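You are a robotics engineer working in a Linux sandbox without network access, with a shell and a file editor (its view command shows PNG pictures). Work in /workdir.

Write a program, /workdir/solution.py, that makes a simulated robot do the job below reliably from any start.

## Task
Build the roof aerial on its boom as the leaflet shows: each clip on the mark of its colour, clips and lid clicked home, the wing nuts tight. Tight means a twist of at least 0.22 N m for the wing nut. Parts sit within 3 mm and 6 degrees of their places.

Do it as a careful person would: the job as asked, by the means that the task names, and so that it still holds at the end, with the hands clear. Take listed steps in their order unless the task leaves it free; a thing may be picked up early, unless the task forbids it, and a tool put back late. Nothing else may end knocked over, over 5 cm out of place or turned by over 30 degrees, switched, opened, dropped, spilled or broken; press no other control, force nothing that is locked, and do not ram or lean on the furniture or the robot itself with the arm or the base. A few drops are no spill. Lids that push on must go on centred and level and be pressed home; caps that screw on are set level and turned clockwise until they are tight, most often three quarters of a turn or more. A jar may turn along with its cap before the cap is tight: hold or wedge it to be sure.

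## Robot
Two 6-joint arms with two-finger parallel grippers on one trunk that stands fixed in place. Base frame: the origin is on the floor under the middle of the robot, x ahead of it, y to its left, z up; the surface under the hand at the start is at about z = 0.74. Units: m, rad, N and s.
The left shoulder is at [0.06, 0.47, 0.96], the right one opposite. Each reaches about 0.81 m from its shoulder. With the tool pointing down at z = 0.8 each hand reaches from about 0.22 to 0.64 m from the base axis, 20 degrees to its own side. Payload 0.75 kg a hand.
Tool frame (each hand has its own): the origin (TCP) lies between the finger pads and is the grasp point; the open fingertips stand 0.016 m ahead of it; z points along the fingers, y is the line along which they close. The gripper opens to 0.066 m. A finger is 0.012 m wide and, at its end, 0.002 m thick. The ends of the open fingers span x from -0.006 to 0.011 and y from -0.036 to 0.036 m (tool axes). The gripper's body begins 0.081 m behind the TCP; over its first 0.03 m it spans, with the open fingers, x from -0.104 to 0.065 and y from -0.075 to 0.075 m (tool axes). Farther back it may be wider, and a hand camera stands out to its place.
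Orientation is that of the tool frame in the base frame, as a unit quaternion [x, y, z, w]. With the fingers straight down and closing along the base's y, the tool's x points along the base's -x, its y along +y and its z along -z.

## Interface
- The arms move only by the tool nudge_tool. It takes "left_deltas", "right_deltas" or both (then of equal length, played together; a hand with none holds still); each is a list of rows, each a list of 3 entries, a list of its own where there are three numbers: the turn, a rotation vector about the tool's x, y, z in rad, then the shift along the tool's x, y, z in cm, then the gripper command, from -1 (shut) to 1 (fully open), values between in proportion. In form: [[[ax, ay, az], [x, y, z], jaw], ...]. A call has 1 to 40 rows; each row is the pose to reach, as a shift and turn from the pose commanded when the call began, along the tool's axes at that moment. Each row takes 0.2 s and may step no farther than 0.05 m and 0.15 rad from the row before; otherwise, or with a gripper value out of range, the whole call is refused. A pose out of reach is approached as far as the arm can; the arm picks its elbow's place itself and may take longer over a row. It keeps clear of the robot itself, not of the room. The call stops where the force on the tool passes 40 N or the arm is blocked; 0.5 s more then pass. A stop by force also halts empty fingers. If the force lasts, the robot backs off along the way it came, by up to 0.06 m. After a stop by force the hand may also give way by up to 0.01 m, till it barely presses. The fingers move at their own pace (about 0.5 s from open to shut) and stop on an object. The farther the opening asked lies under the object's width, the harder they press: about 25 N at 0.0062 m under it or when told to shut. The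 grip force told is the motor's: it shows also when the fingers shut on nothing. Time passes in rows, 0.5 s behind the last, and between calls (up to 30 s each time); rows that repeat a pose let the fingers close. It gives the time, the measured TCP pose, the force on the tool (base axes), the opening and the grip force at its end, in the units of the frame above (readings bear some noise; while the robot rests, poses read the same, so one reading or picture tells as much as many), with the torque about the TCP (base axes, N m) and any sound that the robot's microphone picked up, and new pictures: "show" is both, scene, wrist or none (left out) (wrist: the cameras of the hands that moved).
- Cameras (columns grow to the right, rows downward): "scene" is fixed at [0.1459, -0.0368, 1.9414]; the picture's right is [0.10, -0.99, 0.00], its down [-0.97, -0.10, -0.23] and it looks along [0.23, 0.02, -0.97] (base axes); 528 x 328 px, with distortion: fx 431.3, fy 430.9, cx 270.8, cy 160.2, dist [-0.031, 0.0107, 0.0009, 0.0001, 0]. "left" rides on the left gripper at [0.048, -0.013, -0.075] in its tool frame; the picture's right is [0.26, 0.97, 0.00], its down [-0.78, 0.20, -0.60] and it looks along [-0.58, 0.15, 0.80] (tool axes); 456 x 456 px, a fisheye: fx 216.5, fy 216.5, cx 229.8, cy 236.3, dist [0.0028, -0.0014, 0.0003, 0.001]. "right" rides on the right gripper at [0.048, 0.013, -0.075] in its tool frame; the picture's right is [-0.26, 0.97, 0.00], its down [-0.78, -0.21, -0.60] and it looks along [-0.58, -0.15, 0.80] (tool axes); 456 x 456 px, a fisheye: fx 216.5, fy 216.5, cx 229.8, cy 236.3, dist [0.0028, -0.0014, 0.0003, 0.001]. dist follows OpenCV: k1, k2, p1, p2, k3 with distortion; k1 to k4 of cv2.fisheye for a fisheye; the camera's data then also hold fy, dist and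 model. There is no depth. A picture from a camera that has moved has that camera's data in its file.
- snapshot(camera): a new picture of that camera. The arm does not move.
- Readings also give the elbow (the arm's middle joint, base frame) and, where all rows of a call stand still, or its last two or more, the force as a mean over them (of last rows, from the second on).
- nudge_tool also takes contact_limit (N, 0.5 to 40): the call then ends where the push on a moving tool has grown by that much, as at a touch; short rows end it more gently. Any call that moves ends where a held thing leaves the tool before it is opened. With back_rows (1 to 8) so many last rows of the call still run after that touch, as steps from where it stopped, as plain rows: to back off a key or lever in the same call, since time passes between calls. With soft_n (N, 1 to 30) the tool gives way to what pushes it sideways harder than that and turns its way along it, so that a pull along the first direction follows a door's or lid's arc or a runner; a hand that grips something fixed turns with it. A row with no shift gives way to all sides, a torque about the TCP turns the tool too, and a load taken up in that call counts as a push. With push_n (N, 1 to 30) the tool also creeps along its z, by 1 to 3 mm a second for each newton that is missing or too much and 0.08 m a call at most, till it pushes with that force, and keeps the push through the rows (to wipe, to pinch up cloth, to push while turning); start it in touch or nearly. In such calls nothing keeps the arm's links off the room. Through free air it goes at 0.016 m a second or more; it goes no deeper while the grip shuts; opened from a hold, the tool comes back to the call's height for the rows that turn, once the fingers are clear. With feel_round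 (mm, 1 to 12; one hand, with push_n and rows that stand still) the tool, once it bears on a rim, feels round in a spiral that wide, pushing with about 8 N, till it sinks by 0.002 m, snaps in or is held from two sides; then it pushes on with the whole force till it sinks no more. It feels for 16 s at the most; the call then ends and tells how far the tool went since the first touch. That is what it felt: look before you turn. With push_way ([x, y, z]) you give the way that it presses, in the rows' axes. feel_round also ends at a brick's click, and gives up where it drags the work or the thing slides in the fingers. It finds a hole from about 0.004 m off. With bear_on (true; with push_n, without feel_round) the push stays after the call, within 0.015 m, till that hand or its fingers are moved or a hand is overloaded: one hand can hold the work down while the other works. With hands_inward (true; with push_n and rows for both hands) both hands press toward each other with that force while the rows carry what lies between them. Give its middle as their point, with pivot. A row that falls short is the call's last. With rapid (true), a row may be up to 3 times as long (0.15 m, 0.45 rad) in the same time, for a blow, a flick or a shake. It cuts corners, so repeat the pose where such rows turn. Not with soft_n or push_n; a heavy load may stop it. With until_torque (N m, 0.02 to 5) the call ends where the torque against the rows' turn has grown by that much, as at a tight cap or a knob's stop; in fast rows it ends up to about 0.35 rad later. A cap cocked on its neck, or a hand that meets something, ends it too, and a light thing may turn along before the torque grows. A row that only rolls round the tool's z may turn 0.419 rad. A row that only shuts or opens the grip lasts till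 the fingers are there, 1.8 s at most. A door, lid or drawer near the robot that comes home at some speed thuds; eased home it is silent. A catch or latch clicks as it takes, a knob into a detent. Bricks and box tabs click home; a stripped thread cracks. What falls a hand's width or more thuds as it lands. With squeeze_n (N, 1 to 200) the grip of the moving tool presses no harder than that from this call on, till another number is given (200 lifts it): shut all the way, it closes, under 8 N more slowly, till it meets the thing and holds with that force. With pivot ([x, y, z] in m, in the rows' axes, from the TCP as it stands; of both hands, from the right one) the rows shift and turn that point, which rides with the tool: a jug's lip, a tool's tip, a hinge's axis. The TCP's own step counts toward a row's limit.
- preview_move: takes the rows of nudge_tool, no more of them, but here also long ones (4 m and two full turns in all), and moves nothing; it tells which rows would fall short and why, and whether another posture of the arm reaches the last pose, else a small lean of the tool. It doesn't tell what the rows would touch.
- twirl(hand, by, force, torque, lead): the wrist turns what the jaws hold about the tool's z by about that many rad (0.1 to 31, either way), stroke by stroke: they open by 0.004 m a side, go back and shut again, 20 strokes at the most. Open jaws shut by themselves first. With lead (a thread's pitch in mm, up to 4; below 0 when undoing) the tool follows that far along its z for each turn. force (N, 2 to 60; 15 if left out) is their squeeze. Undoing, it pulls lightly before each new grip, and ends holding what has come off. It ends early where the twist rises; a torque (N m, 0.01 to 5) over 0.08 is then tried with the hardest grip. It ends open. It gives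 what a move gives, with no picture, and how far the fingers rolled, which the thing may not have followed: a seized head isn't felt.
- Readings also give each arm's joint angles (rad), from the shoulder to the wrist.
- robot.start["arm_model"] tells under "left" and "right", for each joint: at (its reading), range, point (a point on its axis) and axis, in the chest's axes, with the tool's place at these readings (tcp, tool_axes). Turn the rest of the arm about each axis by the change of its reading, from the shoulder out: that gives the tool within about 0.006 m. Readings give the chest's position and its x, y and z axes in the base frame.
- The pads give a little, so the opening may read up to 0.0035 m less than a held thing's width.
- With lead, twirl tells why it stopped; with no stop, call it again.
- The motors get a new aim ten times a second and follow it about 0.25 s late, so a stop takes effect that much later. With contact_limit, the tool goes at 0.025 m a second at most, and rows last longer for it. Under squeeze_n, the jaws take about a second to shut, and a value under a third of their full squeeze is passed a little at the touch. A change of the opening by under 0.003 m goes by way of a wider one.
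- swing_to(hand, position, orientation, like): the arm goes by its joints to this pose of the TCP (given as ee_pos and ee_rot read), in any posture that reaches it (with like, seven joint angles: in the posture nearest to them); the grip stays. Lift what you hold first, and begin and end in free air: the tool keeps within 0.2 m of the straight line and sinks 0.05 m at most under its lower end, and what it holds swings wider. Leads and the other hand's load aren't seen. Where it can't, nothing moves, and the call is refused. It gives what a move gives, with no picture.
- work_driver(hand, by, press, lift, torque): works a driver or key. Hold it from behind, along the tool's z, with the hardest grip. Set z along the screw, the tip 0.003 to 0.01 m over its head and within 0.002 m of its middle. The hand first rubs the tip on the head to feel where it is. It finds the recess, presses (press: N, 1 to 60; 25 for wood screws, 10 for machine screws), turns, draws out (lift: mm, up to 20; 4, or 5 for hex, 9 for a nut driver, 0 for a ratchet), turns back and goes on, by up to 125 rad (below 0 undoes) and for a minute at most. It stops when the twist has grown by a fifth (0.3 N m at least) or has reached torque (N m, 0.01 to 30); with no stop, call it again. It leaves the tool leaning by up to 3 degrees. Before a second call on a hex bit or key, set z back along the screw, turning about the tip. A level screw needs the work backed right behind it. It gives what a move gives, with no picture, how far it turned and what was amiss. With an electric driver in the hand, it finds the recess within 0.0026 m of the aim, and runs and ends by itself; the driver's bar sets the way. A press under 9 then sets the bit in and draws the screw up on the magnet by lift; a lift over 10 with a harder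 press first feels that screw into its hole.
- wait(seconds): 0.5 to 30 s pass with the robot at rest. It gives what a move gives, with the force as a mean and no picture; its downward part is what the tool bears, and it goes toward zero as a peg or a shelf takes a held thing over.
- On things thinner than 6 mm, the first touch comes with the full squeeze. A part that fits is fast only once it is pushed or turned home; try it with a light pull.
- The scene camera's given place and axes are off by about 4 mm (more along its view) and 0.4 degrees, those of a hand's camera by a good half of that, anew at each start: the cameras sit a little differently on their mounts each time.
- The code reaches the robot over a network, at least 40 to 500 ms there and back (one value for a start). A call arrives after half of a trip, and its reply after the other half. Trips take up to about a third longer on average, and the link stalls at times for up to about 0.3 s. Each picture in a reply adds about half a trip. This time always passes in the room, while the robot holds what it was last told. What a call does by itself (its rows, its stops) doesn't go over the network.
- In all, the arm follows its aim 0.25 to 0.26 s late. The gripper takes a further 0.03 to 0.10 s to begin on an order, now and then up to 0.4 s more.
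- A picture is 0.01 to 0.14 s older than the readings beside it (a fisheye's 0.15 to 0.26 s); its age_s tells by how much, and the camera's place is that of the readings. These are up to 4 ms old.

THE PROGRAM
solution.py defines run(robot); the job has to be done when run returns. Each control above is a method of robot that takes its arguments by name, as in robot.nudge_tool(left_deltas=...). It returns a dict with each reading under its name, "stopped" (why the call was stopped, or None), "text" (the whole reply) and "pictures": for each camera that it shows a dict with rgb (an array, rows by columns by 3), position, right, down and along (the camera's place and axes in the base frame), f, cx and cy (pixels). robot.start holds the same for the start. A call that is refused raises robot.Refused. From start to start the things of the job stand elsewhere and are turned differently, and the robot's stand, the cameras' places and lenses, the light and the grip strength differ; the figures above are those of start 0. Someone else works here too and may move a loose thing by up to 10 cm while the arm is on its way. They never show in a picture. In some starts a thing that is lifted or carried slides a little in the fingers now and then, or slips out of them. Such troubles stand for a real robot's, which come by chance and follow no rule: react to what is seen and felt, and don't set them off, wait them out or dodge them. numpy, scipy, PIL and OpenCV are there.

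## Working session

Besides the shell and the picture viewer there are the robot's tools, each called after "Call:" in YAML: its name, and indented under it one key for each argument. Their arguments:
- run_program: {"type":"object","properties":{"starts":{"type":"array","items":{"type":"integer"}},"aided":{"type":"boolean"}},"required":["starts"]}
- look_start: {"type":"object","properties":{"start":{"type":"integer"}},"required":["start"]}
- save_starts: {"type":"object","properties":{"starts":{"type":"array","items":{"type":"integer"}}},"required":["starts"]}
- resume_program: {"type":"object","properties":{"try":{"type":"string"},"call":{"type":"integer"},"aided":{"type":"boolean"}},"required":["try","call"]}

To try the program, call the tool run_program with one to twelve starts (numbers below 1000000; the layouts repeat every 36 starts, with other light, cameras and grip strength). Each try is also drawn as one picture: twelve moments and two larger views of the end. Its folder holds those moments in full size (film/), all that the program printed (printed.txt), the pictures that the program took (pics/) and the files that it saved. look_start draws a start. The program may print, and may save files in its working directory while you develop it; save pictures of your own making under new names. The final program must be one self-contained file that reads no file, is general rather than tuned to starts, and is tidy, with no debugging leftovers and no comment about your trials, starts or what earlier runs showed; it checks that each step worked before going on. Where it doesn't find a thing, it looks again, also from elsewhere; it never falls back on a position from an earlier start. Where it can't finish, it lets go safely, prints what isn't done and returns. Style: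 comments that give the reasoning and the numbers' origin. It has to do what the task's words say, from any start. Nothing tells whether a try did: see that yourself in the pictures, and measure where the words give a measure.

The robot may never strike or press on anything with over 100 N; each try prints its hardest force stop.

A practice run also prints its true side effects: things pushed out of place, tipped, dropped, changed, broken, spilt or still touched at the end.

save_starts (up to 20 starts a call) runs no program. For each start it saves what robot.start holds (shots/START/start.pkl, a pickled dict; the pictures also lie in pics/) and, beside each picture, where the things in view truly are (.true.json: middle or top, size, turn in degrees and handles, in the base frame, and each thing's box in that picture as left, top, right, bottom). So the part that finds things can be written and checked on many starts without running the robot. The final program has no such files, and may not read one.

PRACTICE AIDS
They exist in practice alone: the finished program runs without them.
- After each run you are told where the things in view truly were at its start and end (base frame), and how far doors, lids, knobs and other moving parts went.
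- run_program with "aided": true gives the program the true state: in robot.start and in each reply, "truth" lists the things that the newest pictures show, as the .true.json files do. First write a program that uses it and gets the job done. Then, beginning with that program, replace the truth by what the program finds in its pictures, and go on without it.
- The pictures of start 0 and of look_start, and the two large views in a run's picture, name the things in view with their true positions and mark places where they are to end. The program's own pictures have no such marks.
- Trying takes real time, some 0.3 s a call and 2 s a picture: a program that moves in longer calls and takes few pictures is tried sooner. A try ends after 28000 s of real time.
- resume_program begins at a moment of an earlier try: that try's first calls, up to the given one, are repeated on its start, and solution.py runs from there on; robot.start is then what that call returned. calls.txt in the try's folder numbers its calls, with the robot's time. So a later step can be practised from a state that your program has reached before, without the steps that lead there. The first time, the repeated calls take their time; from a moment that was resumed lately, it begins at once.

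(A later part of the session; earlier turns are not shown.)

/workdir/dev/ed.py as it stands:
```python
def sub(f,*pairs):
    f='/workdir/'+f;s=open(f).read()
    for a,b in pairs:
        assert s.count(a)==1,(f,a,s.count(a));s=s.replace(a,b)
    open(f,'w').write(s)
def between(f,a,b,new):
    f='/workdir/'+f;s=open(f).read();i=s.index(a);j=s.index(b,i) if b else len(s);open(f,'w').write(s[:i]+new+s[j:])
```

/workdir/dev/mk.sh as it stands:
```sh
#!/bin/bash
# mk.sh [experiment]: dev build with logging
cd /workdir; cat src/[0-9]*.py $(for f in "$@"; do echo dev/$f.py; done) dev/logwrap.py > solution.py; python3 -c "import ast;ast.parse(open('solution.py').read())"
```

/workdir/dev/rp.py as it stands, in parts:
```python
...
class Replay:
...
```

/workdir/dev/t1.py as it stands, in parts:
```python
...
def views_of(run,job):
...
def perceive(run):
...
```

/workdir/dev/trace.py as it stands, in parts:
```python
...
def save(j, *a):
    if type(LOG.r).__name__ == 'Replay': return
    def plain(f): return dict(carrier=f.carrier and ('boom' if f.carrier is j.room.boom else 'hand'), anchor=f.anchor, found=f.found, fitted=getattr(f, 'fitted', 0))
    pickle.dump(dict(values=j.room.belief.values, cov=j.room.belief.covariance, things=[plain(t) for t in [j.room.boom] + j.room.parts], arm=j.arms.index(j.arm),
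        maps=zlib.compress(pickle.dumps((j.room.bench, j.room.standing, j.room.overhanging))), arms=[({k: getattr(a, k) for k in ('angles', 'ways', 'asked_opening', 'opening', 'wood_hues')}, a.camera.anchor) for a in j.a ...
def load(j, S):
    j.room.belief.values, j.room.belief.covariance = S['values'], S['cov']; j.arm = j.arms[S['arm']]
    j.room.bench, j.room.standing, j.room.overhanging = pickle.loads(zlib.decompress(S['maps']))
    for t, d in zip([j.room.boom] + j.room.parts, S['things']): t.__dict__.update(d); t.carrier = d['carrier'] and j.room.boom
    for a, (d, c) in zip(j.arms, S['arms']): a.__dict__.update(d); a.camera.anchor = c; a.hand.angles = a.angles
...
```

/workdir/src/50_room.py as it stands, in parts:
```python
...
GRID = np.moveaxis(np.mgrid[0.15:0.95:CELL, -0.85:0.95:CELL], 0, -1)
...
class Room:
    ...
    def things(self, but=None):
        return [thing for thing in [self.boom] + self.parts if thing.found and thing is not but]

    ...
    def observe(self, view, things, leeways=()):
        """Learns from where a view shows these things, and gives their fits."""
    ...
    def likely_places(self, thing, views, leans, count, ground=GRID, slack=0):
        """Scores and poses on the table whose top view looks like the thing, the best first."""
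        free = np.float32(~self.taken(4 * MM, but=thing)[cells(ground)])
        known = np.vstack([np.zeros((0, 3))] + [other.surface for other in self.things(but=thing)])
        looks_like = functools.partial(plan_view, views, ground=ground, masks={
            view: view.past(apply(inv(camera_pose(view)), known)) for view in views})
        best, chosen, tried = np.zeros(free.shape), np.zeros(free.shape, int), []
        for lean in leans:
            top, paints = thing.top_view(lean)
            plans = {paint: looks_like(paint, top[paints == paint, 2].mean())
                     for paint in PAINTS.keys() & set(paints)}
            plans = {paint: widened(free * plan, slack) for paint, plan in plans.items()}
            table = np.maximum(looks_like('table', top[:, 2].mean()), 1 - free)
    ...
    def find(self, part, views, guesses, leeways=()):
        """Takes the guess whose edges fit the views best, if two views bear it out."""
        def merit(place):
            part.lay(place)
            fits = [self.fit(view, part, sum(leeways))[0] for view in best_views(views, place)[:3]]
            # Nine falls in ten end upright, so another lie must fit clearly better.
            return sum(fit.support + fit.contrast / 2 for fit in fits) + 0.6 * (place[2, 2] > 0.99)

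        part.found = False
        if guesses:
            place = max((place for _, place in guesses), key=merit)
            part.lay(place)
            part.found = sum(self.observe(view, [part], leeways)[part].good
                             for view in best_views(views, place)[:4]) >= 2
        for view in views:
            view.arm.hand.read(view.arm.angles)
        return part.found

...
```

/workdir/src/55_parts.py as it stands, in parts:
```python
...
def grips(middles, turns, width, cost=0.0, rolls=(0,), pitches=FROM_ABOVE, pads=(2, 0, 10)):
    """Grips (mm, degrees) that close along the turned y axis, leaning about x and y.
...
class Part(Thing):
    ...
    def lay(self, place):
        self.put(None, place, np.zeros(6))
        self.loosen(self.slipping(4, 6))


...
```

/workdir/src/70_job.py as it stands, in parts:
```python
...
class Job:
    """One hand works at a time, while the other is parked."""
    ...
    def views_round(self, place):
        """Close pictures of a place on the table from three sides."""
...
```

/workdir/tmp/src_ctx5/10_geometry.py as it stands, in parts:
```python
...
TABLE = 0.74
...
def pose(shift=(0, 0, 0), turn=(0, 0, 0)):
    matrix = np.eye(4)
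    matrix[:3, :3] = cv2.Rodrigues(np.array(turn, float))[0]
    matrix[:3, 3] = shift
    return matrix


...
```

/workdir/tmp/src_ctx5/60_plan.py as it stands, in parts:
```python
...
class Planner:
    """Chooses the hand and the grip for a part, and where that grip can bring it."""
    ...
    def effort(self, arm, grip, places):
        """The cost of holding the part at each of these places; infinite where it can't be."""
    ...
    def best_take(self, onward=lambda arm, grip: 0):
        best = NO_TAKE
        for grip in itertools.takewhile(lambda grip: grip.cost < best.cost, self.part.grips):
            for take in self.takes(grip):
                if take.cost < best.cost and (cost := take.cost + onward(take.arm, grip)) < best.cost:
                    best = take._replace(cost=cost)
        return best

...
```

```bash
cd /workdir/dev && python3 - <<'E'
from ed import *
sub('src/50_room.py',("""            part.found = sum(self.observe(view, [part], leeways)[part].good
""","""            # Real parts score 1.1 and more, look-alikes 0.9 at the most.
            part.found = sum(self.observe(view, [part], leeways)[part].score > 1
"""))
E
./mk.sh trace; cat > t11.py <<'E'
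from t1 import *
job,V,T=perceive('025_start59');nut=job.room.parts[-1]
print([(round(float(s),2),q[:2,3]*1e3) for s,q in job.room.likely_places(nut,V,nut.rests,5)])
job.view_from=lambda arm,post:print(arm.name,post[:3,3]*1e3,np.degrees(np.arccos(-post[2,2])))
job.room.observe=lambda *a:0
list(job.views_round(pose((.756,.319,.74))))
nut.lay(pose((.756-.001,.319-.005,.74),(0,0,np.radians(14))));nut.found=True
P=Planner(job.room,job.arms,nut);t=P.best_take();print(t.cost,t.grip and (t.grip.width,np.degrees(np.arccos(-t.grip.pose[2,2]))))
E
python3 t11.py & python3 t9.py 025_40:227:purple "025_40:668:wing nut 1" "025_48:827:wing nut 1" "025_48:1184:wing nut 3"; wait
```

```text
purple director 0: t0.58 s2.16 c1.66 | 90: t0.80 s2.65 c1.83 | 180: t0.71 s1.81 c1.60
wing nut 1 0: t0.54 s1.05 c0.47 | 50: t0.61 s1.43 c0.59 | 180: t0.53 s1.30 c0.64 | 90: t0.76 s2.21 c1.67 | 115: t0.72 s2.01 c1.76
wing nut 1 0: t0.23 s1.17 c0.23 | 50: t0.21 s1.02 c0.06 | 180: t0.45 s2.00 c0.66 | 90: t0.18 s1.14 c0.16 | 115: t0.16 s0.73 c0.33
wing nut 3 0: t0.27 s1.55 c0.21 | 50: t0.30 s1.14 c0.32 | 180: t0.27 s1.31 c0.20 | 90: t0.20 s1.34 c0.30 | 115: t0.18 s1.37 c0.58
025_start59 128s [-4.8 -4.3 -0.5] [('wing nut 3', np.False_, array([-73.2, 175.3, -28.5]))]
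[(0.33, array([672., 566.])), (0.29, array([670., 516.])), (0.28, array([670., 490.])), (0.22, array([672., 592.])), (0.21, array([670., 434.]))]
left [706.3 329.8 814.3] 34.37746770784939
left [684.3 334.6 847.3] 34.3774677078494
left [696.  332.  805.9] 42.97183463481174
inf None
```

```bash
cd /workdir/dev && python3 - <<'E'
from ed import *
sub('src/50_room.py',("""+ 0.6 * (place[2, 2] > 0.99)""","""+ 0.3 * place[2, 2]"""),
("""Nine falls in ten end upright, so another lie must fit clearly better.""","""Nine falls in ten end upright and hardly any upside down, so that counts too."""),
("""        known = np.vstack([np.zeros((0, 3))] + [other.surface for other in self.things(but=thing)])
""","""        furniture = np.dstack([GRID, TABLE + self.standing])[self.standing > 0]
        known = np.vstack([furniture] + [other.surface for other in self.things(but=thing)])
"""))
E
./mk.sh trace; cat > t11.py <<'E'
from t1 import *
def get(run,state):
    robot=Replay(run);job=Job(robot);V=views_of(run,job);load(job,pickle.load(open(f'../runs/{run}/state{state}.pk','rb')) if state else pickle.load(open('../tmp/s59.pk','rb')));return job,V
if not os.path.exists('../tmp/s59.pk'):
    job,V,T=perceive('025_start59')
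    class L:r=0;log=[0]
    solution.LOG=L;save(job);os.rename('state0.pk','../tmp/s59.pk');del solution.LOG
job,V=get('025_start59',0);nut=job.room.parts[-1]
if __name__=='__main__':
    print([(round(float(s),2),q[:2,3]*1e3) for s,q in job.room.likely_places(nut,V,nut.rests,5)])
    nut.lay(pose((.756-.001,.319-.005,.74),(0,0,np.radians(14))));nut.found=True
    P=Planner(job.room,job.arms,nut);arm=job.arms[0]
    for roll in (-45,-35,-25,-12,0,12,25,35,45):
        ok=[]
        for turn in range(-90,90,10):
            for pitch in range(-70,71,5):
                c=min(P.effort(arm,g,nut.pose[None])[0] for g in grips([(0,0,15)],[turn],25,1,[roll],[pitch]))
                if np.isfinite(c):ok.append((turn,pitch,round(float(c),1)))
        print(roll,ok)
    print(arm.belief if 0 else job.room.belief.values[arm.hand.offset]*1e3,job.arms[0].robot.start['arm_model']['left'] if 0 else '')
E
python3 t11.py; python3 -c "
import pickle
m=pickle.load(open('/workdir/shots/0/start.pkl','rb'))['arm_model']['left'];print([j['range'] for j in m['joints']] if 'joints' in m else m)"
```

```text
025_start59 118s [-4.8 -4.3 -0.5] [('wing nut 3', np.False_, array([-73.2, 175.3, -28.5]))]
[(0.2, array([ 195.6, -355.7])), (0.19, array([266.6, -48.1])), (0.18, array([ 202., -246.])), (0.18, array([205.4, 242.2])), (0.17, array([ 234.1, -363.8]))]
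-45 []
-35 [(-80, 35, 2.8), (-70, 40, 3.3)]
-25 [(-70, 40, 3.1), (-20, -50, 3.1)]
-12 [(-30, -55, 3.3), (-30, -50, 2.9)]
0 [(-40, -55, 3.1), (-40, -50, 2.8), (-40, -45, 3.1)]
12 []
25 [(-70, -45, 3.1), (-60, -55, 2.8), (-60, -50, 3.1)]
35 []
45 []
[ 10.6 -14.    7.5  -1.8 -42.2 -16. ] 
{'at': [0.94038, 0.46007, 0.0, 1.08472, 0.0007, 1.61129, 0.93951], 'range': [[-3.05433, 3.05433], [-1.81514, 1.22173], [0.0, 0.0], [0.03491, 3.10669], [-3.05433, 3.05433], [-1.8326, 2.19911], [-3.05433, 3.05433]], 'point': [[0.06, 0.47, -0.0481], [0.06, 0.47, 0.0], [0.06, 0.47, 0.0], [0.17, 0.3193, 0.2424], [0.2878, 0.1578, 0.2475], [0.3468, 0.0771, 0.2501], [0.3458, 0.0782, 0.1454]], 'axis': [[0.0, 0.0, -1.0], [0.8078, 0.5895, 0.0], [0.0, 0.0, 0.0], [0.8078, 0.5895, 0.0], [-0.5893, 0.8075, -0.0259], [0.8078, 0.5895, -0.0006], [0.0091, -0.0113, 0.9999]], 'slides': [False, False, False, False, False, False, False], 'tcp': [0.345, 0.0793, 0.0504], 'tool_axes': [[-1.0, 0.0001, 0.0083], [0.0002, 0.9999, 0.0113], [-0.0083, 0.0113, -0.9999]]}
```

```bash
cd /workdir && wc -l src/*.py && ls dev runs | head -120
```

```text
  335 src/10_geometry.py
  259 src/20_pictures.py
  122 src/30_belief.py
  180 src/40_arm.py
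  237 src/50_room.py
  133 src/55_parts.py
  215 src/60_plan.py
  431 src/70_job.py
 1912 total
dev:
ba1.py
ba2.py
cam.py
col.py
col2.py
e1.py
e2.py
e3.py
e4.py
ed.py
ev.py
f1.py
f2.py
fing.py
geo.py
j1.py
j2.py
j3.py
k1.py
k2.py
k3.py
k4.py
lay.py
lg.py
lib0.py
logwrap.py
mk.sh
ov.py
plot.py
pv.py
q1.py
q2.py
q3.py
q4.py
q5.py
r1.py
recon.py
reg.py
reg2.py
rp.py
s1.py
sim.py
slim.py
t1.py
t10.py
t11.py
t2.py
t3.py
t4.py
t5.py
t6.py
t7.py
t8.py
t9.py
trace.py
v1.py
v2.py
v3.py
x1.py
x2.py
x3.py
x4.py
x5.py
x6.py
x7.py
xa.py

runs:
002_start1
004_start0
005_start0
005_start36
006_start0
007_start0
008_start11
008_start13
008_start17
008_start2
008_start22
008_start28
008_start33
008_start5
009_start11
009_start17
009_start2
009_start33
010_start0
011_start0
012_start0
013_start0
014_start0
015_start0
016_start0
017_start0
018_start0
019_start36
019_start37
019_start38
019_start39
019_start40
019_start41
019_start42
019_start43
019_start44
019_start45
019_start46
019_start47
020_start38
021_start37
021_start51
021_start52
021_start59
022_start36
022_start37
022_start39
022_start40
022_start41
022_start43
023_start36
```

```bash
cd /workdir && cat src/10_geometry.py src/20_pictures.py
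```

```text
"""Builds the roof aerial on its boom, in the order of the leaflet.

The arms' own readings are some degrees off, while the pegs and studs allow about a
millimetre. So everything is measured by the hand cameras: a solid model of each part
is fitted to the edges in the pictures, and one Kalman filter keeps the parts' poses
together with the errors of the arms. A part that cannot be taken to its seat with
one grip is set down on a bare patch of the table and taken anew, by either hand.

Poses are 4 x 4 matrices. Lengths are in metres, except in the drawings of the parts.
"""
import collections
import contextlib
import functools
import itertools

import cv2
import numpy as np
from scipy.spatial.transform import Rotation

MM = 0.001
DEGREE = np.pi / 180
TABLE = 0.74


# ---------------------------------------------------------------- poses

inv = np.linalg.inv
norm = np.linalg.norm


def pose(shift=(0, 0, 0), turn=(0, 0, 0)):
    matrix = np.eye(4)
    matrix[:3, :3] = cv2.Rodrigues(np.array(turn, float))[0]
    matrix[:3, 3] = shift
    return matrix


def about_z(angle):
    return pose(turn=(0, 0, angle))


def raised(matrix, height):
    return pose((0, 0, height)) @ matrix


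def apply(matrix, points):
    return points @ matrix[:3, :3].T + matrix[:3, 3]


def apart(first, second):
    return norm(first[:2, 3] - second[:2, 3])


def nudged(matrix, step):
    """The pose moved by a step (shift, then rotation vector) in its own axes."""
    return matrix @ pose(step[:3], step[3:])


def step_between(first, second):
    matrix = inv(first) @ second
    return np.r_[matrix[:3, 3], Rotation.from_matrix(matrix[:3, :3]).as_rotvec()]


def adjoint(matrix):
    """Converts a small step in the pose's own axes into one in the outer frame."""
    axes, origin = matrix[:3, :3], matrix[:3, 3]
    return np.block([[axes, np.cross(origin, axes.T).T], [np.zeros((3, 3)), axes]])


def doubt(millimetres, degrees):
    """Standard deviations of a pose, along and about its own axes."""
    return np.r_[np.ones(3) * millimetres * MM, np.ones(3) * degrees * DEGREE]


FINGERS_DOWN = pose(turn=(0, np.pi, 0))


# ---------------------------------------------------------------- solids

def loft(first, second, paint):
    """A convex solid between two outlines with equally many corners, given in mm."""
    return np.array(first, float) * MM, np.array(second, float) * MM, paint


def prism(outline, axis, low, high, paint):
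    outline = np.array(outline, float)
    return loft(np.insert(outline, axis, low, 1), np.insert(outline, axis, high, 1), paint)


def rectangle(x0, x1, y0, y1, z):
    return [(x0, y0, z), (x1, y0, z), (x1, y1, z), (x0, y1, z)]


def box(x0, x1, y0, y1, z0, z1, paint):
    return loft(rectangle(x0, x1, y0, y1, z0), rectangle(x0, x1, y0, y1, z1), paint)


def rod(start, end, radius, paint):
    along = np.subtract(end, start) / norm(np.subtract(end, start))
    across = np.cross(along, (0, 1, 0) if abs(along[2]) > 0.9 else (0, 0, 1))
    angles = np.arange(16)[:, None] * np.pi / 8
    ring = radius * (np.cos(angles) * across + np.sin(angles) * np.cross(along, across))
    return loft(start + ring, end + ring, paint)


def hole(y, z, radius):
    return rod((0, y, z - 0.1), (0, y, z + 0.02), radius, 'hole')


class Shape:
    """Convex solids, kept as planes (to cast rays) and as edges (to fit pictures)."""

    def __init__(self, solids):
        self.solids = solids
        normals, offsets, starts, ends, faces, firsts = [], [], [], [], [], [0]
        for low, high, _ in solids:
            count, i = len(low), np.arange(len(low))
            low_next, high_next = np.roll(low, -1, 0), np.roll(high, -1, 0)
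            normal = np.vstack([np.cross(low_next - high, high_next - low),
                                np.cross(low[1] - low[0], low[2] - low[0]),
                                np.cross(high[1] - high[0], high[2] - high[0])])
            on_face = np.vstack([(low + high + low_next + high_next) / 4, low[0], high[0]])
            outward = np.sign(((on_face - (low + high).mean(0) / 2) * normal).sum(1))
            normal *= (outward / norm(normal, axis=1))[:, None]
            normals.append(normal)
            offsets.append((normal * on_face).sum(1))
            starts += [low, low, high]
            ends += [high, low_next, high_next]
            faces += [firsts[-1] + np.c_[i, other]
                      for other in ((i - 1) % count, i * 0 + count, i * 0 + count + 1)]
            firsts.append(firsts[-1] + count + 2)
        self.normals, self.offsets = np.vstack(normals), np.concatenate(offsets)
        self.starts, self.ends, self.faces = np.vstack(starts), np.vstack(ends), np.vstack(faces)
        self.firsts = firsts[:-1]
        self.owners = np.repeat(np.arange(len(solids)), np.diff(firsts))
        self.paints = np.array([solid[2] for solid in solids])
        self.low, self.high = self.starts.min(0), self.starts.max(0)

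    def cast(self, origin, rays):
        """The rays that come near: their numbers, and the range, paint and normal they hit."""
        with np.errstate(all='ignore'):
            near, far = np.sort([(self.low - origin) / rays, (self.high - origin) / rays], axis=0)
            chosen = np.flatnonzero(np.maximum(near.max(1), 0) < far.min(1))
            slope = rays[chosen] @ self.normals.T
            ranges = (self.offsets - self.normals @ origin) / slope
        entries = np.where(slope < 0, ranges, -np.inf)
        enter = np.maximum.reduceat(entries, self.firsts, 1)
        leave = np.minimum.reduceat(np.where(slope >= 0, ranges, np.inf), self.firsts, 1)
        enter = np.where((enter < leave) & (enter > 0), enter, np.inf)
        solid = enter.argmin(1)
        face = np.where(self.owners == solid[:, None], entries, -np.inf).argmax(1)
        return chosen, enter.min(1), self.paints[solid], self.normals[face]

    def edges(self, eye):
        """Points, 0.5 mm apart, on the edges facing the eye; their steps; which are creases."""
        facing = (self.normals @ eye > self.offsets)[self.faces]
        creased = self.normals[self.faces].prod(1).sum(1) < 0.9
        span = self.ends - self.starts
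        shown = (facing.sum(1) == 1) | facing.all(1) & creased
        counts = np.round(norm(span, axis=1) / (0.5 * MM)).astype(int) * shown
        edge = np.repeat(np.arange(len(span)), counts)
        along = np.arange(len(edge)) - (np.cumsum(counts) - counts)[edge] + 0.5
        steps = span[edge] / counts[edge, None]
        return self.starts[edge] + steps * along[:, None], steps, creased[edge]


# ---------------------------------------------------------------- the kit
# Drawings in mm, measured in close pictures. Each part is drawn the way it sits on the
# boom: x across the boom, y along it toward the studs, z up from the part's foot. The
# polished rods are drawn as thin as they look, for their flanks mirror the table.

COLOURS = ('red', 'orange', 'yellow', 'green', 'blue', 'purple', 'white')
MARKS = {'black': 60, **{colour: -44 * i for i, colour in enumerate(COLOURS)}}
STUD_TOPS = {264: 75, 180: 75, 122: 66}
SIDES = (1, -1)


def boom_solids():
    solids = [box(-9, 9, -280, 280, 30, 48, 'alloy')]
    solids += [box(-9, 9, s * 280, s * 282, 30, 48, 'black') for s in SIDES]
    solids += [rod((0, y, 47), (0, y, top), 2.8, 'steel') for y, top in STUD_TOPS.items()]
    for colour, y in MARKS.items():
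        solids += [box(s * 3.5, s * 9.1, y - 6, y + 6, 40, 48.1, colour) for s in SIDES]
        solids.append(hole(y, 48, 2))
    return solids


def cradle_solids():
    posts = ((-292, -276), (-161, -147), (88, 102), (262, 292))
    return [box(-22, 22, -292, 292, 0, 10, 'wood')] + [
        box(-18, 18, y0, y1, 10, 42, 'wood') for y0, y1 in posts]


def legs(half_length, paint):
    return [box(s * 9.3, s * 14.4, -half_length, half_length, 0, 12, paint) for s in SIDES]


def director_solids(colour):
    reach = 92 - 4 * COLOURS.index(colour)
    return legs(8, colour) + [box(-14.4, 14.4, -8, 8, 12, 27, colour),
                              rod((-reach, 0, 20.5), (reach, 0, 20.5), 3.3, 'chrome')]


def dipole_solids():
    solids = legs(15, 'black') + [box(-25, 25, -20, 20, 12, 24.5, 'black'),
                                  box(-16, 16, -11, 11, 24, 25.6, 'board')]
    for s in SIDES:
        bend = [(s * (104.5 + 14 * np.sin(a)), s * 14 * np.cos(a), 18.5)
                for a in np.linspace(0, np.pi, 6)]
        course = [(-s * 104.5, s * 14, 18.5)] + bend
        solids += [rod(a, b, 2.2, 'chrome') for a, b in itertools.pairwise(course)]
        solids += [box(s * 21.4, s * 25, -20, 20, 24, 36, 'black'),
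                   box(-25, 25, s * 16.4, s * 20, 24, 36, 'black')]
    return solids


def lid_solids():
    return [box(-25, 25, -20, 20, 6.3, 14.6, 'grey'), box(-21, 21, -16, 16, 0, 6.3, 'grey'),
            rod((0, 0, 14), (0, 0, 25), 4.5, 'chrome')]


def saddle_solids():
    solids = [box(-16, 16, -6, 6, 0, 5.7, 'black')]
    for s in SIDES:
        half = [(s * y, z) for y, z in ((6, 0), (55, 0), (55, 16), (20, 16), (6, 5.7))]
        solids += [prism(half, 0, -16, 16, 'black'), hole(s * 42, 16, 3.2)]
    return solids


def strap_solids():
    solids = [box(-13, 13, -9.1, 9.1, 12, 15, 'brass')]
    for s in SIDES:
        slope = [(s * y, z) for y, z in ((9.1, 15), (20.3, 3), (19.3, 0), (8.1, 12))]
        solids += [prism(slope, 0, -13, 13, 'brass'), hole(s * 42, 3, 3.2),
                   box(-13, 13, s * 19.3, s * 55, 0, 3, 'brass')]
    return solids


def reflector_solids():
    return legs(13, 'black') + [box(-14.4, 14.4, -13, 13, 12, 18, 'black'),
                                box(-150, 150, -13, 13, 18, 21, 'alloy'), hole(0, 21, 3.3)]


def nut_solids():
    wing = ((5.9, 2.1), (16.5, 10.5), (16.6, 19.1), (14.1, 21.8), (9, 20.3), (5.9, 11.4))
    return [rod((0, 0, 0), (0, 0, 10), 7.6, 'steel'), hole(0, 10, 3)] + [
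        prism([(s * y, z) for y, z in wing], 0, -2, 2, 'steel') for s in SIDES]


def finger_solids(opening, sections, paint):
    """Both fingers in the tool frame; a section's y counts outward from the pad."""
    solids = []
    for s in SIDES:
        pad = opening / MM / 2
        outlines = [rectangle(x0, x1, s * (pad + y0), s * (pad + y1), z)
                    for x0, x1, y0, y1, z in sections]
        solids += [loft(a, b, paint) for a, b in itertools.pairwise(outlines)]
    return solids


# The tapered ends as the camera sees them, and a slightly larger cover of the whole finger.
FINGER_ENDS = ((-1.8, 8.2, 0, 2, 15.7), (-21.6, 19.2, 5.5, 26.1, -40))
FINGER_COVER = ((-2.6, 9, -0.6, 2.8, 16.5), (-23, 20.5, 3.5, 27, -40), (-23, 33, 4, 34, -50),
                (-23, 33, 4, 34, -81))


# ---------------------------------------------------------------- arm geometry
# From robot.start["arm_model"]: waist, shoulder and elbow, then a wrist whose three axes
# meet. The left arm counts its rolls the other way round.

HANDS = {'left': -1, 'right': 1}
UPPER_ARM, FOREARM, HAND_LENGTH = (0.06, 0, 0.30), 0.30, 0.1995
ELBOW_STRAIGHT = np.arctan2(UPPER_ARM[0], UPPER_ARM[2])


def shoulder(hand):
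    return np.array([0.06, -0.47 * HANDS[hand], 0.96])


def joint_axes(hand):
    roll, pitch = (0, 0, HANDS[hand]), (0, 1, 0)
    return np.array([roll, pitch, pitch, roll, pitch, roll])


def joint_frames(hand, angles):
    """The frame of each joint; the last one is the tool's."""
    still = (0, 0, 0)
    links = (shoulder(hand), still, UPPER_ARM, (0, 0, FOREARM), still, (0, 0, HAND_LENGTH))
    steps = map(pose, links, joint_axes(hand) * angles[:, None])
    return list(itertools.accumulate(steps, np.matmul))


def tool_pose(hand, angles):
    return joint_frames(hand, angles)[-1]


def joint_twists(hand, angles):
    """Columns: the step that a turn of each joint gives the tool, in the base frame."""
    return np.transpose([adjoint(frame)[:, 3:] @ axis for frame, axis
                         in zip(joint_frames(hand, angles), joint_axes(hand))])


def joint_angles(hand, poses):
    """Elbow-up angles for one tool pose or an array of them; NaN beyond the reach."""
    side, upper = HANDS[hand], norm(UPPER_ARM)
    wrist = poses[..., :3, 3] - HAND_LENGTH * poses[..., :3, 2] - shoulder(hand)
    x, y, z = np.moveaxis(wrist, -1, 0)
    cosine = (x * x + y * y + z * z - upper ** 2 - FOREARM ** 2) / (2 * upper * FOREARM)
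    bend = np.arccos(np.where(abs(cosine) < 1, cosine, np.nan))
    waist = np.arctan2(y, x)
    lean = (np.arctan2(np.hypot(x, y), z)
            - np.arctan2(FOREARM * np.sin(bend), upper + FOREARM * np.cos(bend)))

    def mix(angle, first, second):
        cos, sin = np.cos(angle)[..., None], np.sin(angle)[..., None]
        return cos * first + sin * second, cos * second - sin * first

    # The rows of the tool's orientation as seen from the forearm.
    outward, row_y = mix(waist, poses[..., 0, :3], poses[..., 1, :3])
    row_z, row_x = mix(lean + bend, poses[..., 2, :3], outward)
    return np.stack([side * waist, lean - ELBOW_STRAIGHT, bend + ELBOW_STRAIGHT,
                     side * np.arctan2(row_y[..., 2], row_x[..., 2]),
                     np.arccos(np.clip(row_z[..., 2], -1, 1)),
                     side * np.arctan2(row_z[..., 1], -row_z[..., 0])], -1)


def joint_loads(angles):
    """The arm's own weight on each joint, as about 1 with the arm stretched out."""
    slope = angles[1] + angles[2]
    hand = np.sin(slope + angles[4])
    elbow = np.sin(slope) + 0.2 * hand
    return np.array([0, (1.8 * np.sin(angles[1] + ELBOW_STRAIGHT) + elbow) / 2.3, elbow,
                     0, hand, 0])


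# ---------------------------------------------------------------- pictures
# A pixel's tone is (brightness, red against blue, green against both), in logarithms and
# counted from the table's tone, which takes out the light and the camera's colour cast.
# Each paint has its middle tone and its spread, sampled under many lights.

PAINTS = {
    'table': ((-0.1, 0.02, 0), (0.9, 0.17, 0.07)),
    'red': ((-0.3, 0.62, -0.43), (1.5, 0.55, 0.22)),
    'orange': ((0, 0.92, 0.07), (1.3, 0.52, 0.17)),
    'yellow': ((0.1, 0.80, 0.46), (1.3, 0.75, 0.26)),
    'green': ((-0.3, -0.58, 0.56), (1.4, 0.45, 0.30)),
    'blue': ((-0.3, -1.35, -0.09), (1.4, 0.55, 0.22)),
    'purple': ((-0.1, -0.70, -0.49), (1.4, 0.42, 0.27)),
    'white': ((0.6, -0.38, 0.01), (0.65, 0.20, 0.10)),
    'alloy': ((0.75, -0.50, 0), (0.65, 0.25, 0.10)),
    'chrome': ((0.6, -0.45, 0), (0.7, 0.25, 0.10)),
    'grey': ((0.3, -0.48, 0), (0.5, 0.20, 0.10)),
    'steel': ((0.2, -0.42, 0), (0.7, 0.25, 0.10)),
    'black': ((-0.8, -0.42, -0.01), (0.85, 0.27, 0.12)),
    'board': ((-0.5, -0.60, 0.36), (1.0, 0.35, 0.22)),
    'brass': ((0.15, 0.10, 0.21), (0.8, 0.42, 0.11)),
}
MIRRORS = ('alloy', 'brass')
WOOD_HUE = (0.51, 0.01)
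IMAGE_CIRCLE = 230
FIT_FLOOR = doubt(0.3, 0.15)
EDGE_ERROR = 0.3 * MM


def sample(image, pixels, how=cv2.INTER_LINEAR):
    return cv2.remap(image, pixels.astype(np.float32), None, how)


def cast(scene, rays):
    """Range, paint and normal of what camera rays hit among (shape, pose) pairs."""
    ranges = np.full(len(rays), np.inf)
    paints = np.full(len(rays), '', 'U8')
    normals = np.zeros((len(rays), 3))
    for shape, place in scene:
        chosen, reach, paint, normal = shape.cast(inv(place)[:3, 3], rays @ place[:3, :3])
        nearer = reach < ranges[chosen]
        chosen = chosen[nearer]
        ranges[chosen], paints[chosen] = reach[nearer], paint[nearer]
        normals[chosen] = normal[nearer] @ place[:3, :3].T
    return ranges, paints, normals


class View:
    """One picture of a hand's fisheye camera, with the readings that go with it."""

    def __init__(self, arm, picture):
        self.arm, self.angles, self.opening = arm, arm.angles, arm.opening
        self.focal = np.float32([picture['f'], picture['fy']])
        self.centre = np.float32([picture['cx'], picture['cy']])
        self.bulge = np.float32([*picture['dist'][::-1], 1])
        self.rgb = cv2.GaussianBlur(picture['rgb'].astype(np.float32), (0, 0), 0.6)
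        self.fingers = Shape(finger_solids(self.opening, FINGER_COVER, 'finger'))
        red, green, blue = cv2.split(np.log(self.rgb + 8))
        self.raw = cv2.merge([(red + green + blue) / 3, red - blue, green - (red + blue) / 2])
        arm.wood_hues.append(self.middle_tone(WOOD_HUE, (0.22, 0.12))[1:])

    def middle_tone(self, hue, spread):
        alike = (abs(self.raw[..., 1:] - hue) < spread).all(2)
        return np.median(self.raw[alike | ~alike.any()], axis=0)

    def tones(self):
        # The hue is pooled over the camera's pictures, as a tan wall may fill a single one.
        hue = np.median(self.arm.wood_hues, axis=0)
        return self.raw - np.r_[self.middle_tone(hue, (0.1, 0.04))[0], hue]

    def unhidden(self):
        """1 for the pixels that look past the fingers, else 0; cast at every fourth."""
        rows, columns = np.mgrid[2:self.rgb.shape[0]:4, 2:self.rgb.shape[1]:4]
        pixels = np.c_[columns.ravel(), rows.ravel()]
        ranges, _, _ = cast([(self.fingers, inv(self.arm.camera.local))], self.rays(pixels))
        free = np.float32(np.isinf(ranges) & self.shows(pixels)).reshape(rows.shape)
        return cv2.resize(cv2.erode(free, None), self.rgb.shape[1::-1])

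    def past(self, points):
        """1 for the pixels that look past a cloud of points, else 0."""
        pixels, free = self.project(points), np.ones(self.rgb.shape[:2], np.float32)
        free[tuple(pixels[self.shows(pixels), ::-1].astype(int).T)] = 0
        return cv2.erode(free, np.ones((7, 7)))

    def project(self, points):
        x, y, z = np.moveaxis(points, -1, 0)
        radius = np.hypot(x, y) + 1e-12
        angle = np.arctan2(radius, z)
        scale = angle * np.polyval(self.bulge, angle * angle) / radius
        return points[..., :2] * scale[..., None] * self.focal + self.centre

    def rays(self, pixels):
        flat = (pixels - self.centre) / self.focal
        angle = radius = norm(flat, axis=1) + 1e-12
        for _ in range(3):
            angle = radius / np.polyval(self.bulge, angle * angle)
        return np.c_[flat * (np.sin(angle) / radius)[:, None], np.cos(angle)]

    def shows(self, pixels):
        inside = ((pixels > 4) & (pixels < np.array(self.rgb.shape[1::-1]) - 5)).all(-1)
        return inside & (norm(pixels - self.centre, axis=-1) < IMAGE_CIRCLE)

    def likeness(self, paint):
        """From 0 to 1 for each pixel: how much it looks like the paint."""
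        middle, spread = np.float32(PAINTS[paint])
        return 1 / (1 + (((self.tones - middle) / spread) ** 2 @ np.ones(3, np.float32)) ** 2)


class Outline:
    """Points on those edges of a shape that a view should show, with the paint each side."""

    def __init__(self, view, shape, place, others):
        self.view = view
        points, steps, sharp = shape.edges(inv(place)[:3, 3])
        pixels = view.project(apply(place, points))
        along = view.project(apply(place, points + steps)) - pixels
        length = norm(along, axis=1) + 1e-9
        # A point every 2.5 pixels: nearer ones would only repeat each other.
        kept = (np.diff(np.cumsum(np.r_[0, length]) // 2.5) > 0) & view.shows(pixels)
        points, pixels, sharp = points[kept], pixels[kept], sharp[kept]
        across = (along / length[:, None])[kept, ::-1] * (1, -1)
        seen = apply(place, points)
        depth = norm(seen, axis=1)
        rays = np.vstack([seen / depth[:, None], view.rays(pixels - across),
                          view.rays(pixels + across)])
        ranges, paints, normals = cast([(shape, place)] + others, rays)
        ranges, paints = ranges.reshape(3, -1), paints.reshape(3, -1)[1:]
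        normals = normals.reshape(3, -1, 3)[1:]
        hidden = ((ranges[0] < depth - 0.4 * MM) | (ranges.min(0) < depth - 6 * MM)
                  | (paints == 'finger').any(0))
        # The cradle looks like the table, and so do the metal flanks that mirror it.
        paints[(paints == 'wood') | np.isin(paints, MIRRORS) & (normals @ place[:3, 2] < 0.3)] = ''
        creased = (normals.prod(0).sum(1) < 0.9) & ~np.isin(paints[0], ('', 'chrome'))
        kept = ~hidden & ((paints[0] != paints[1]) | creased)
        self.points, self.across, self.paints = points[kept], across[kept], paints[:, kept]
        # How wide a polished rod looks depends on the light, so its flanks count little.
        self.worth = np.where((self.paints == 'chrome').any(0) & ~sharp[kept], 0.08, 1)

    def pixels(self, place):
        return self.view.project(apply(place, self.points))

    def flow(self, place):
        """How each point moves in the picture for each component of a step of the shape."""
        moved = [self.pixels(nudged(place, 1e-6 * unit)) for unit in np.eye(6)]
        return np.stack(moved - self.pixels(place), -1) * 1e6

    def contrast(self, pixels, blur):
        """For each row of pixel places: how well the paints change there as drawn."""
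        score, total = np.zeros(len(pixels)), 1e-9
        paints = sorted(PAINTS.keys() & set(self.paints.ravel()))
        for paint, worth in itertools.product(paints, np.unique(self.worth)):
            side = (self.paints[1] == paint) * 1 - (self.paints[0] == paint)
            chosen = np.flatnonzero(side * (self.worth == worth))
            if len(chosen):
                # By the root of their number, so that small marks count beside long edges.
                weight = np.sqrt(worth * len(chosen))
                chosen = chosen[::len(chosen) // 100 + 1]
                image = cv2.GaussianBlur(self.view.likeness(paint), (0, 0), 0.7 * blur)
                inward = (self.across * side[:, None])[chosen] * (blur + 0.5)
                score += weight * (sample(image, pixels[:, chosen] + inward)
                                   - sample(image, pixels[:, chosen] - inward)).mean(1)
                total += weight
        return score / total

    def gaps(self, place, spread):
        """How far across each point the likeliest edge lies, and how strong that is."""
        offsets = np.arange(-np.ceil(2 * spread) - 1, np.ceil(2 * spread) + 1.1, 0.5)
        line = self.pixels(place)[:, None] + self.across[:, None] * offsets[:, None]
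        along = self.across[:, None, ::-1] * (1, -1)
        profile = sum(sample(self.view.rgb, line + k * along, cv2.INTER_CUBIC) for k in (-1, 0, 1))
        slope = norm(profile[:, 2:] - profile[:, :-2], axis=2) / 3
        before, here, after, offsets = slope[:, :-2], slope[:, 1:-1], slope[:, 2:], offsets[2:-2]
        peaks = np.where((here >= before) & (here >= after), here, 0)
        best = (np.minimum(peaks, 30) * np.exp(-0.5 * (offsets / spread) ** 2)).argmax(1)
        rows = np.arange(len(best))
        before, here, after = before[rows, best], peaks[rows, best], after[rows, best]
        summit = np.clip((before - after) / np.minimum(before - 2 * here + after, -1e-6), -1, 1)
        return offsets[best] + 0.25 * summit, here


def match_paints(outline, place, covariance):
    """Searches the likely poses, from coarse to fine, for the one whose paints fit best."""
    chance = np.random.default_rng(0)
    flow, stiffness = outline.flow(place), inv(covariance)
    best, spread = np.zeros(6), covariance
    for _ in range(6):
        sway = np.sqrt(np.einsum('nij,jk,nik->n', flow, spread, flow).mean())
        if sway < 1:
            break
        steps = best + chance.normal(size=(int(np.clip(200 * sway, 500, 5000)), 6)) @ (
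            np.linalg.cholesky(spread).T)
        steps[0] = best
        turns = Rotation.from_rotvec(steps[:, 3:]).as_matrix()
        points = outline.points @ turns.transpose(0, 2, 1) + steps[:, None, :3]
        score = outline.contrast(outline.view.project(apply(place, points)),
                                 np.clip(sway / 4, 1, 4))
        score *= np.exp(-0.01 * ((steps @ stiffness) * steps).sum(1))
        leaders = steps[np.argsort(-score)[:20]]
        best = leaders[0]
        spread = (leaders - best).T @ (leaders - best) / 40 + 0.02 * spread
    return nudged(place, best)


class Fit:
    """A shape's pose in the camera's frame, fitted to a view from an uncertain guess."""

    def __init__(self, view, shape, guess, covariance, others):
        self.support = self.contrast = 0
        outline = Outline(view, shape, guess, others)
        if len(outline.points) < 15:
            return
        place = match_paints(outline, guess, covariance)
        outline = Outline(view, shape, place, others)
        if len(outline.points) < 12:
            return
        stiffness = inv(covariance)
        for spread in (2, 1.5, 1, 1):
            gaps, strength = outline.gaps(place, spread)
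            slopes = np.einsum('ni,nij->nj', outline.across, outline.flow(place))
            step = step_between(guess, place)
            wanted = gaps + slopes @ step
            for _ in range(4):
                # Faint edges count less, and those far from the others' verdict hardly at all.
                weight = (np.minimum(strength / 12, 1) / (1 + (gaps / spread) ** 2) / spread) ** 2
                weight *= outline.worth
                self.information = slopes.T @ (slopes * weight[:, None])
                self.pull = slopes.T @ (weight * wanted)
                step = np.linalg.solve(self.information + stiffness, self.pull)
                gaps = wanted - slopes @ step
            place = nudged(guess, step)
        # The drawings are good to about 0.5 mm, which is over a pixel from close by.
        slack = max(1, 0.5 * MM * view.focal[0] / norm(place[:3, 3]))
        self.support = np.average((abs(gaps) < slack) & (strength > 5), weights=outline.worth)
        self.contrast = outline.contrast(outline.pixels(place)[None], 1)[0]
        self.outline, self.place, self.step = outline, place, step

    @property
    def floor(self):
        """The covariance that is left however sharp the edges are.

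        Glare and blur make a shape look a little larger or smaller, and so nearer or farther.
        """
        points, worth = self.outline.points, self.outline.worth
        sight = np.average(points, 0, worth) - inv(self.place)[:3, 3]
        size = np.sqrt(np.cov(points.T, aweights=worth).trace())
        in_depth = np.r_[sight * EDGE_ERROR / size, 0, 0, 0]
        return np.diag(FIT_FLOOR ** 2) + np.outer(in_depth, in_depth)

    @property
    def score(self):
        return self.support + self.contrast

    @property
    def good(self):
        return self.support > 0.5 and self.contrast > 0.1 and self.score > 0.8
```

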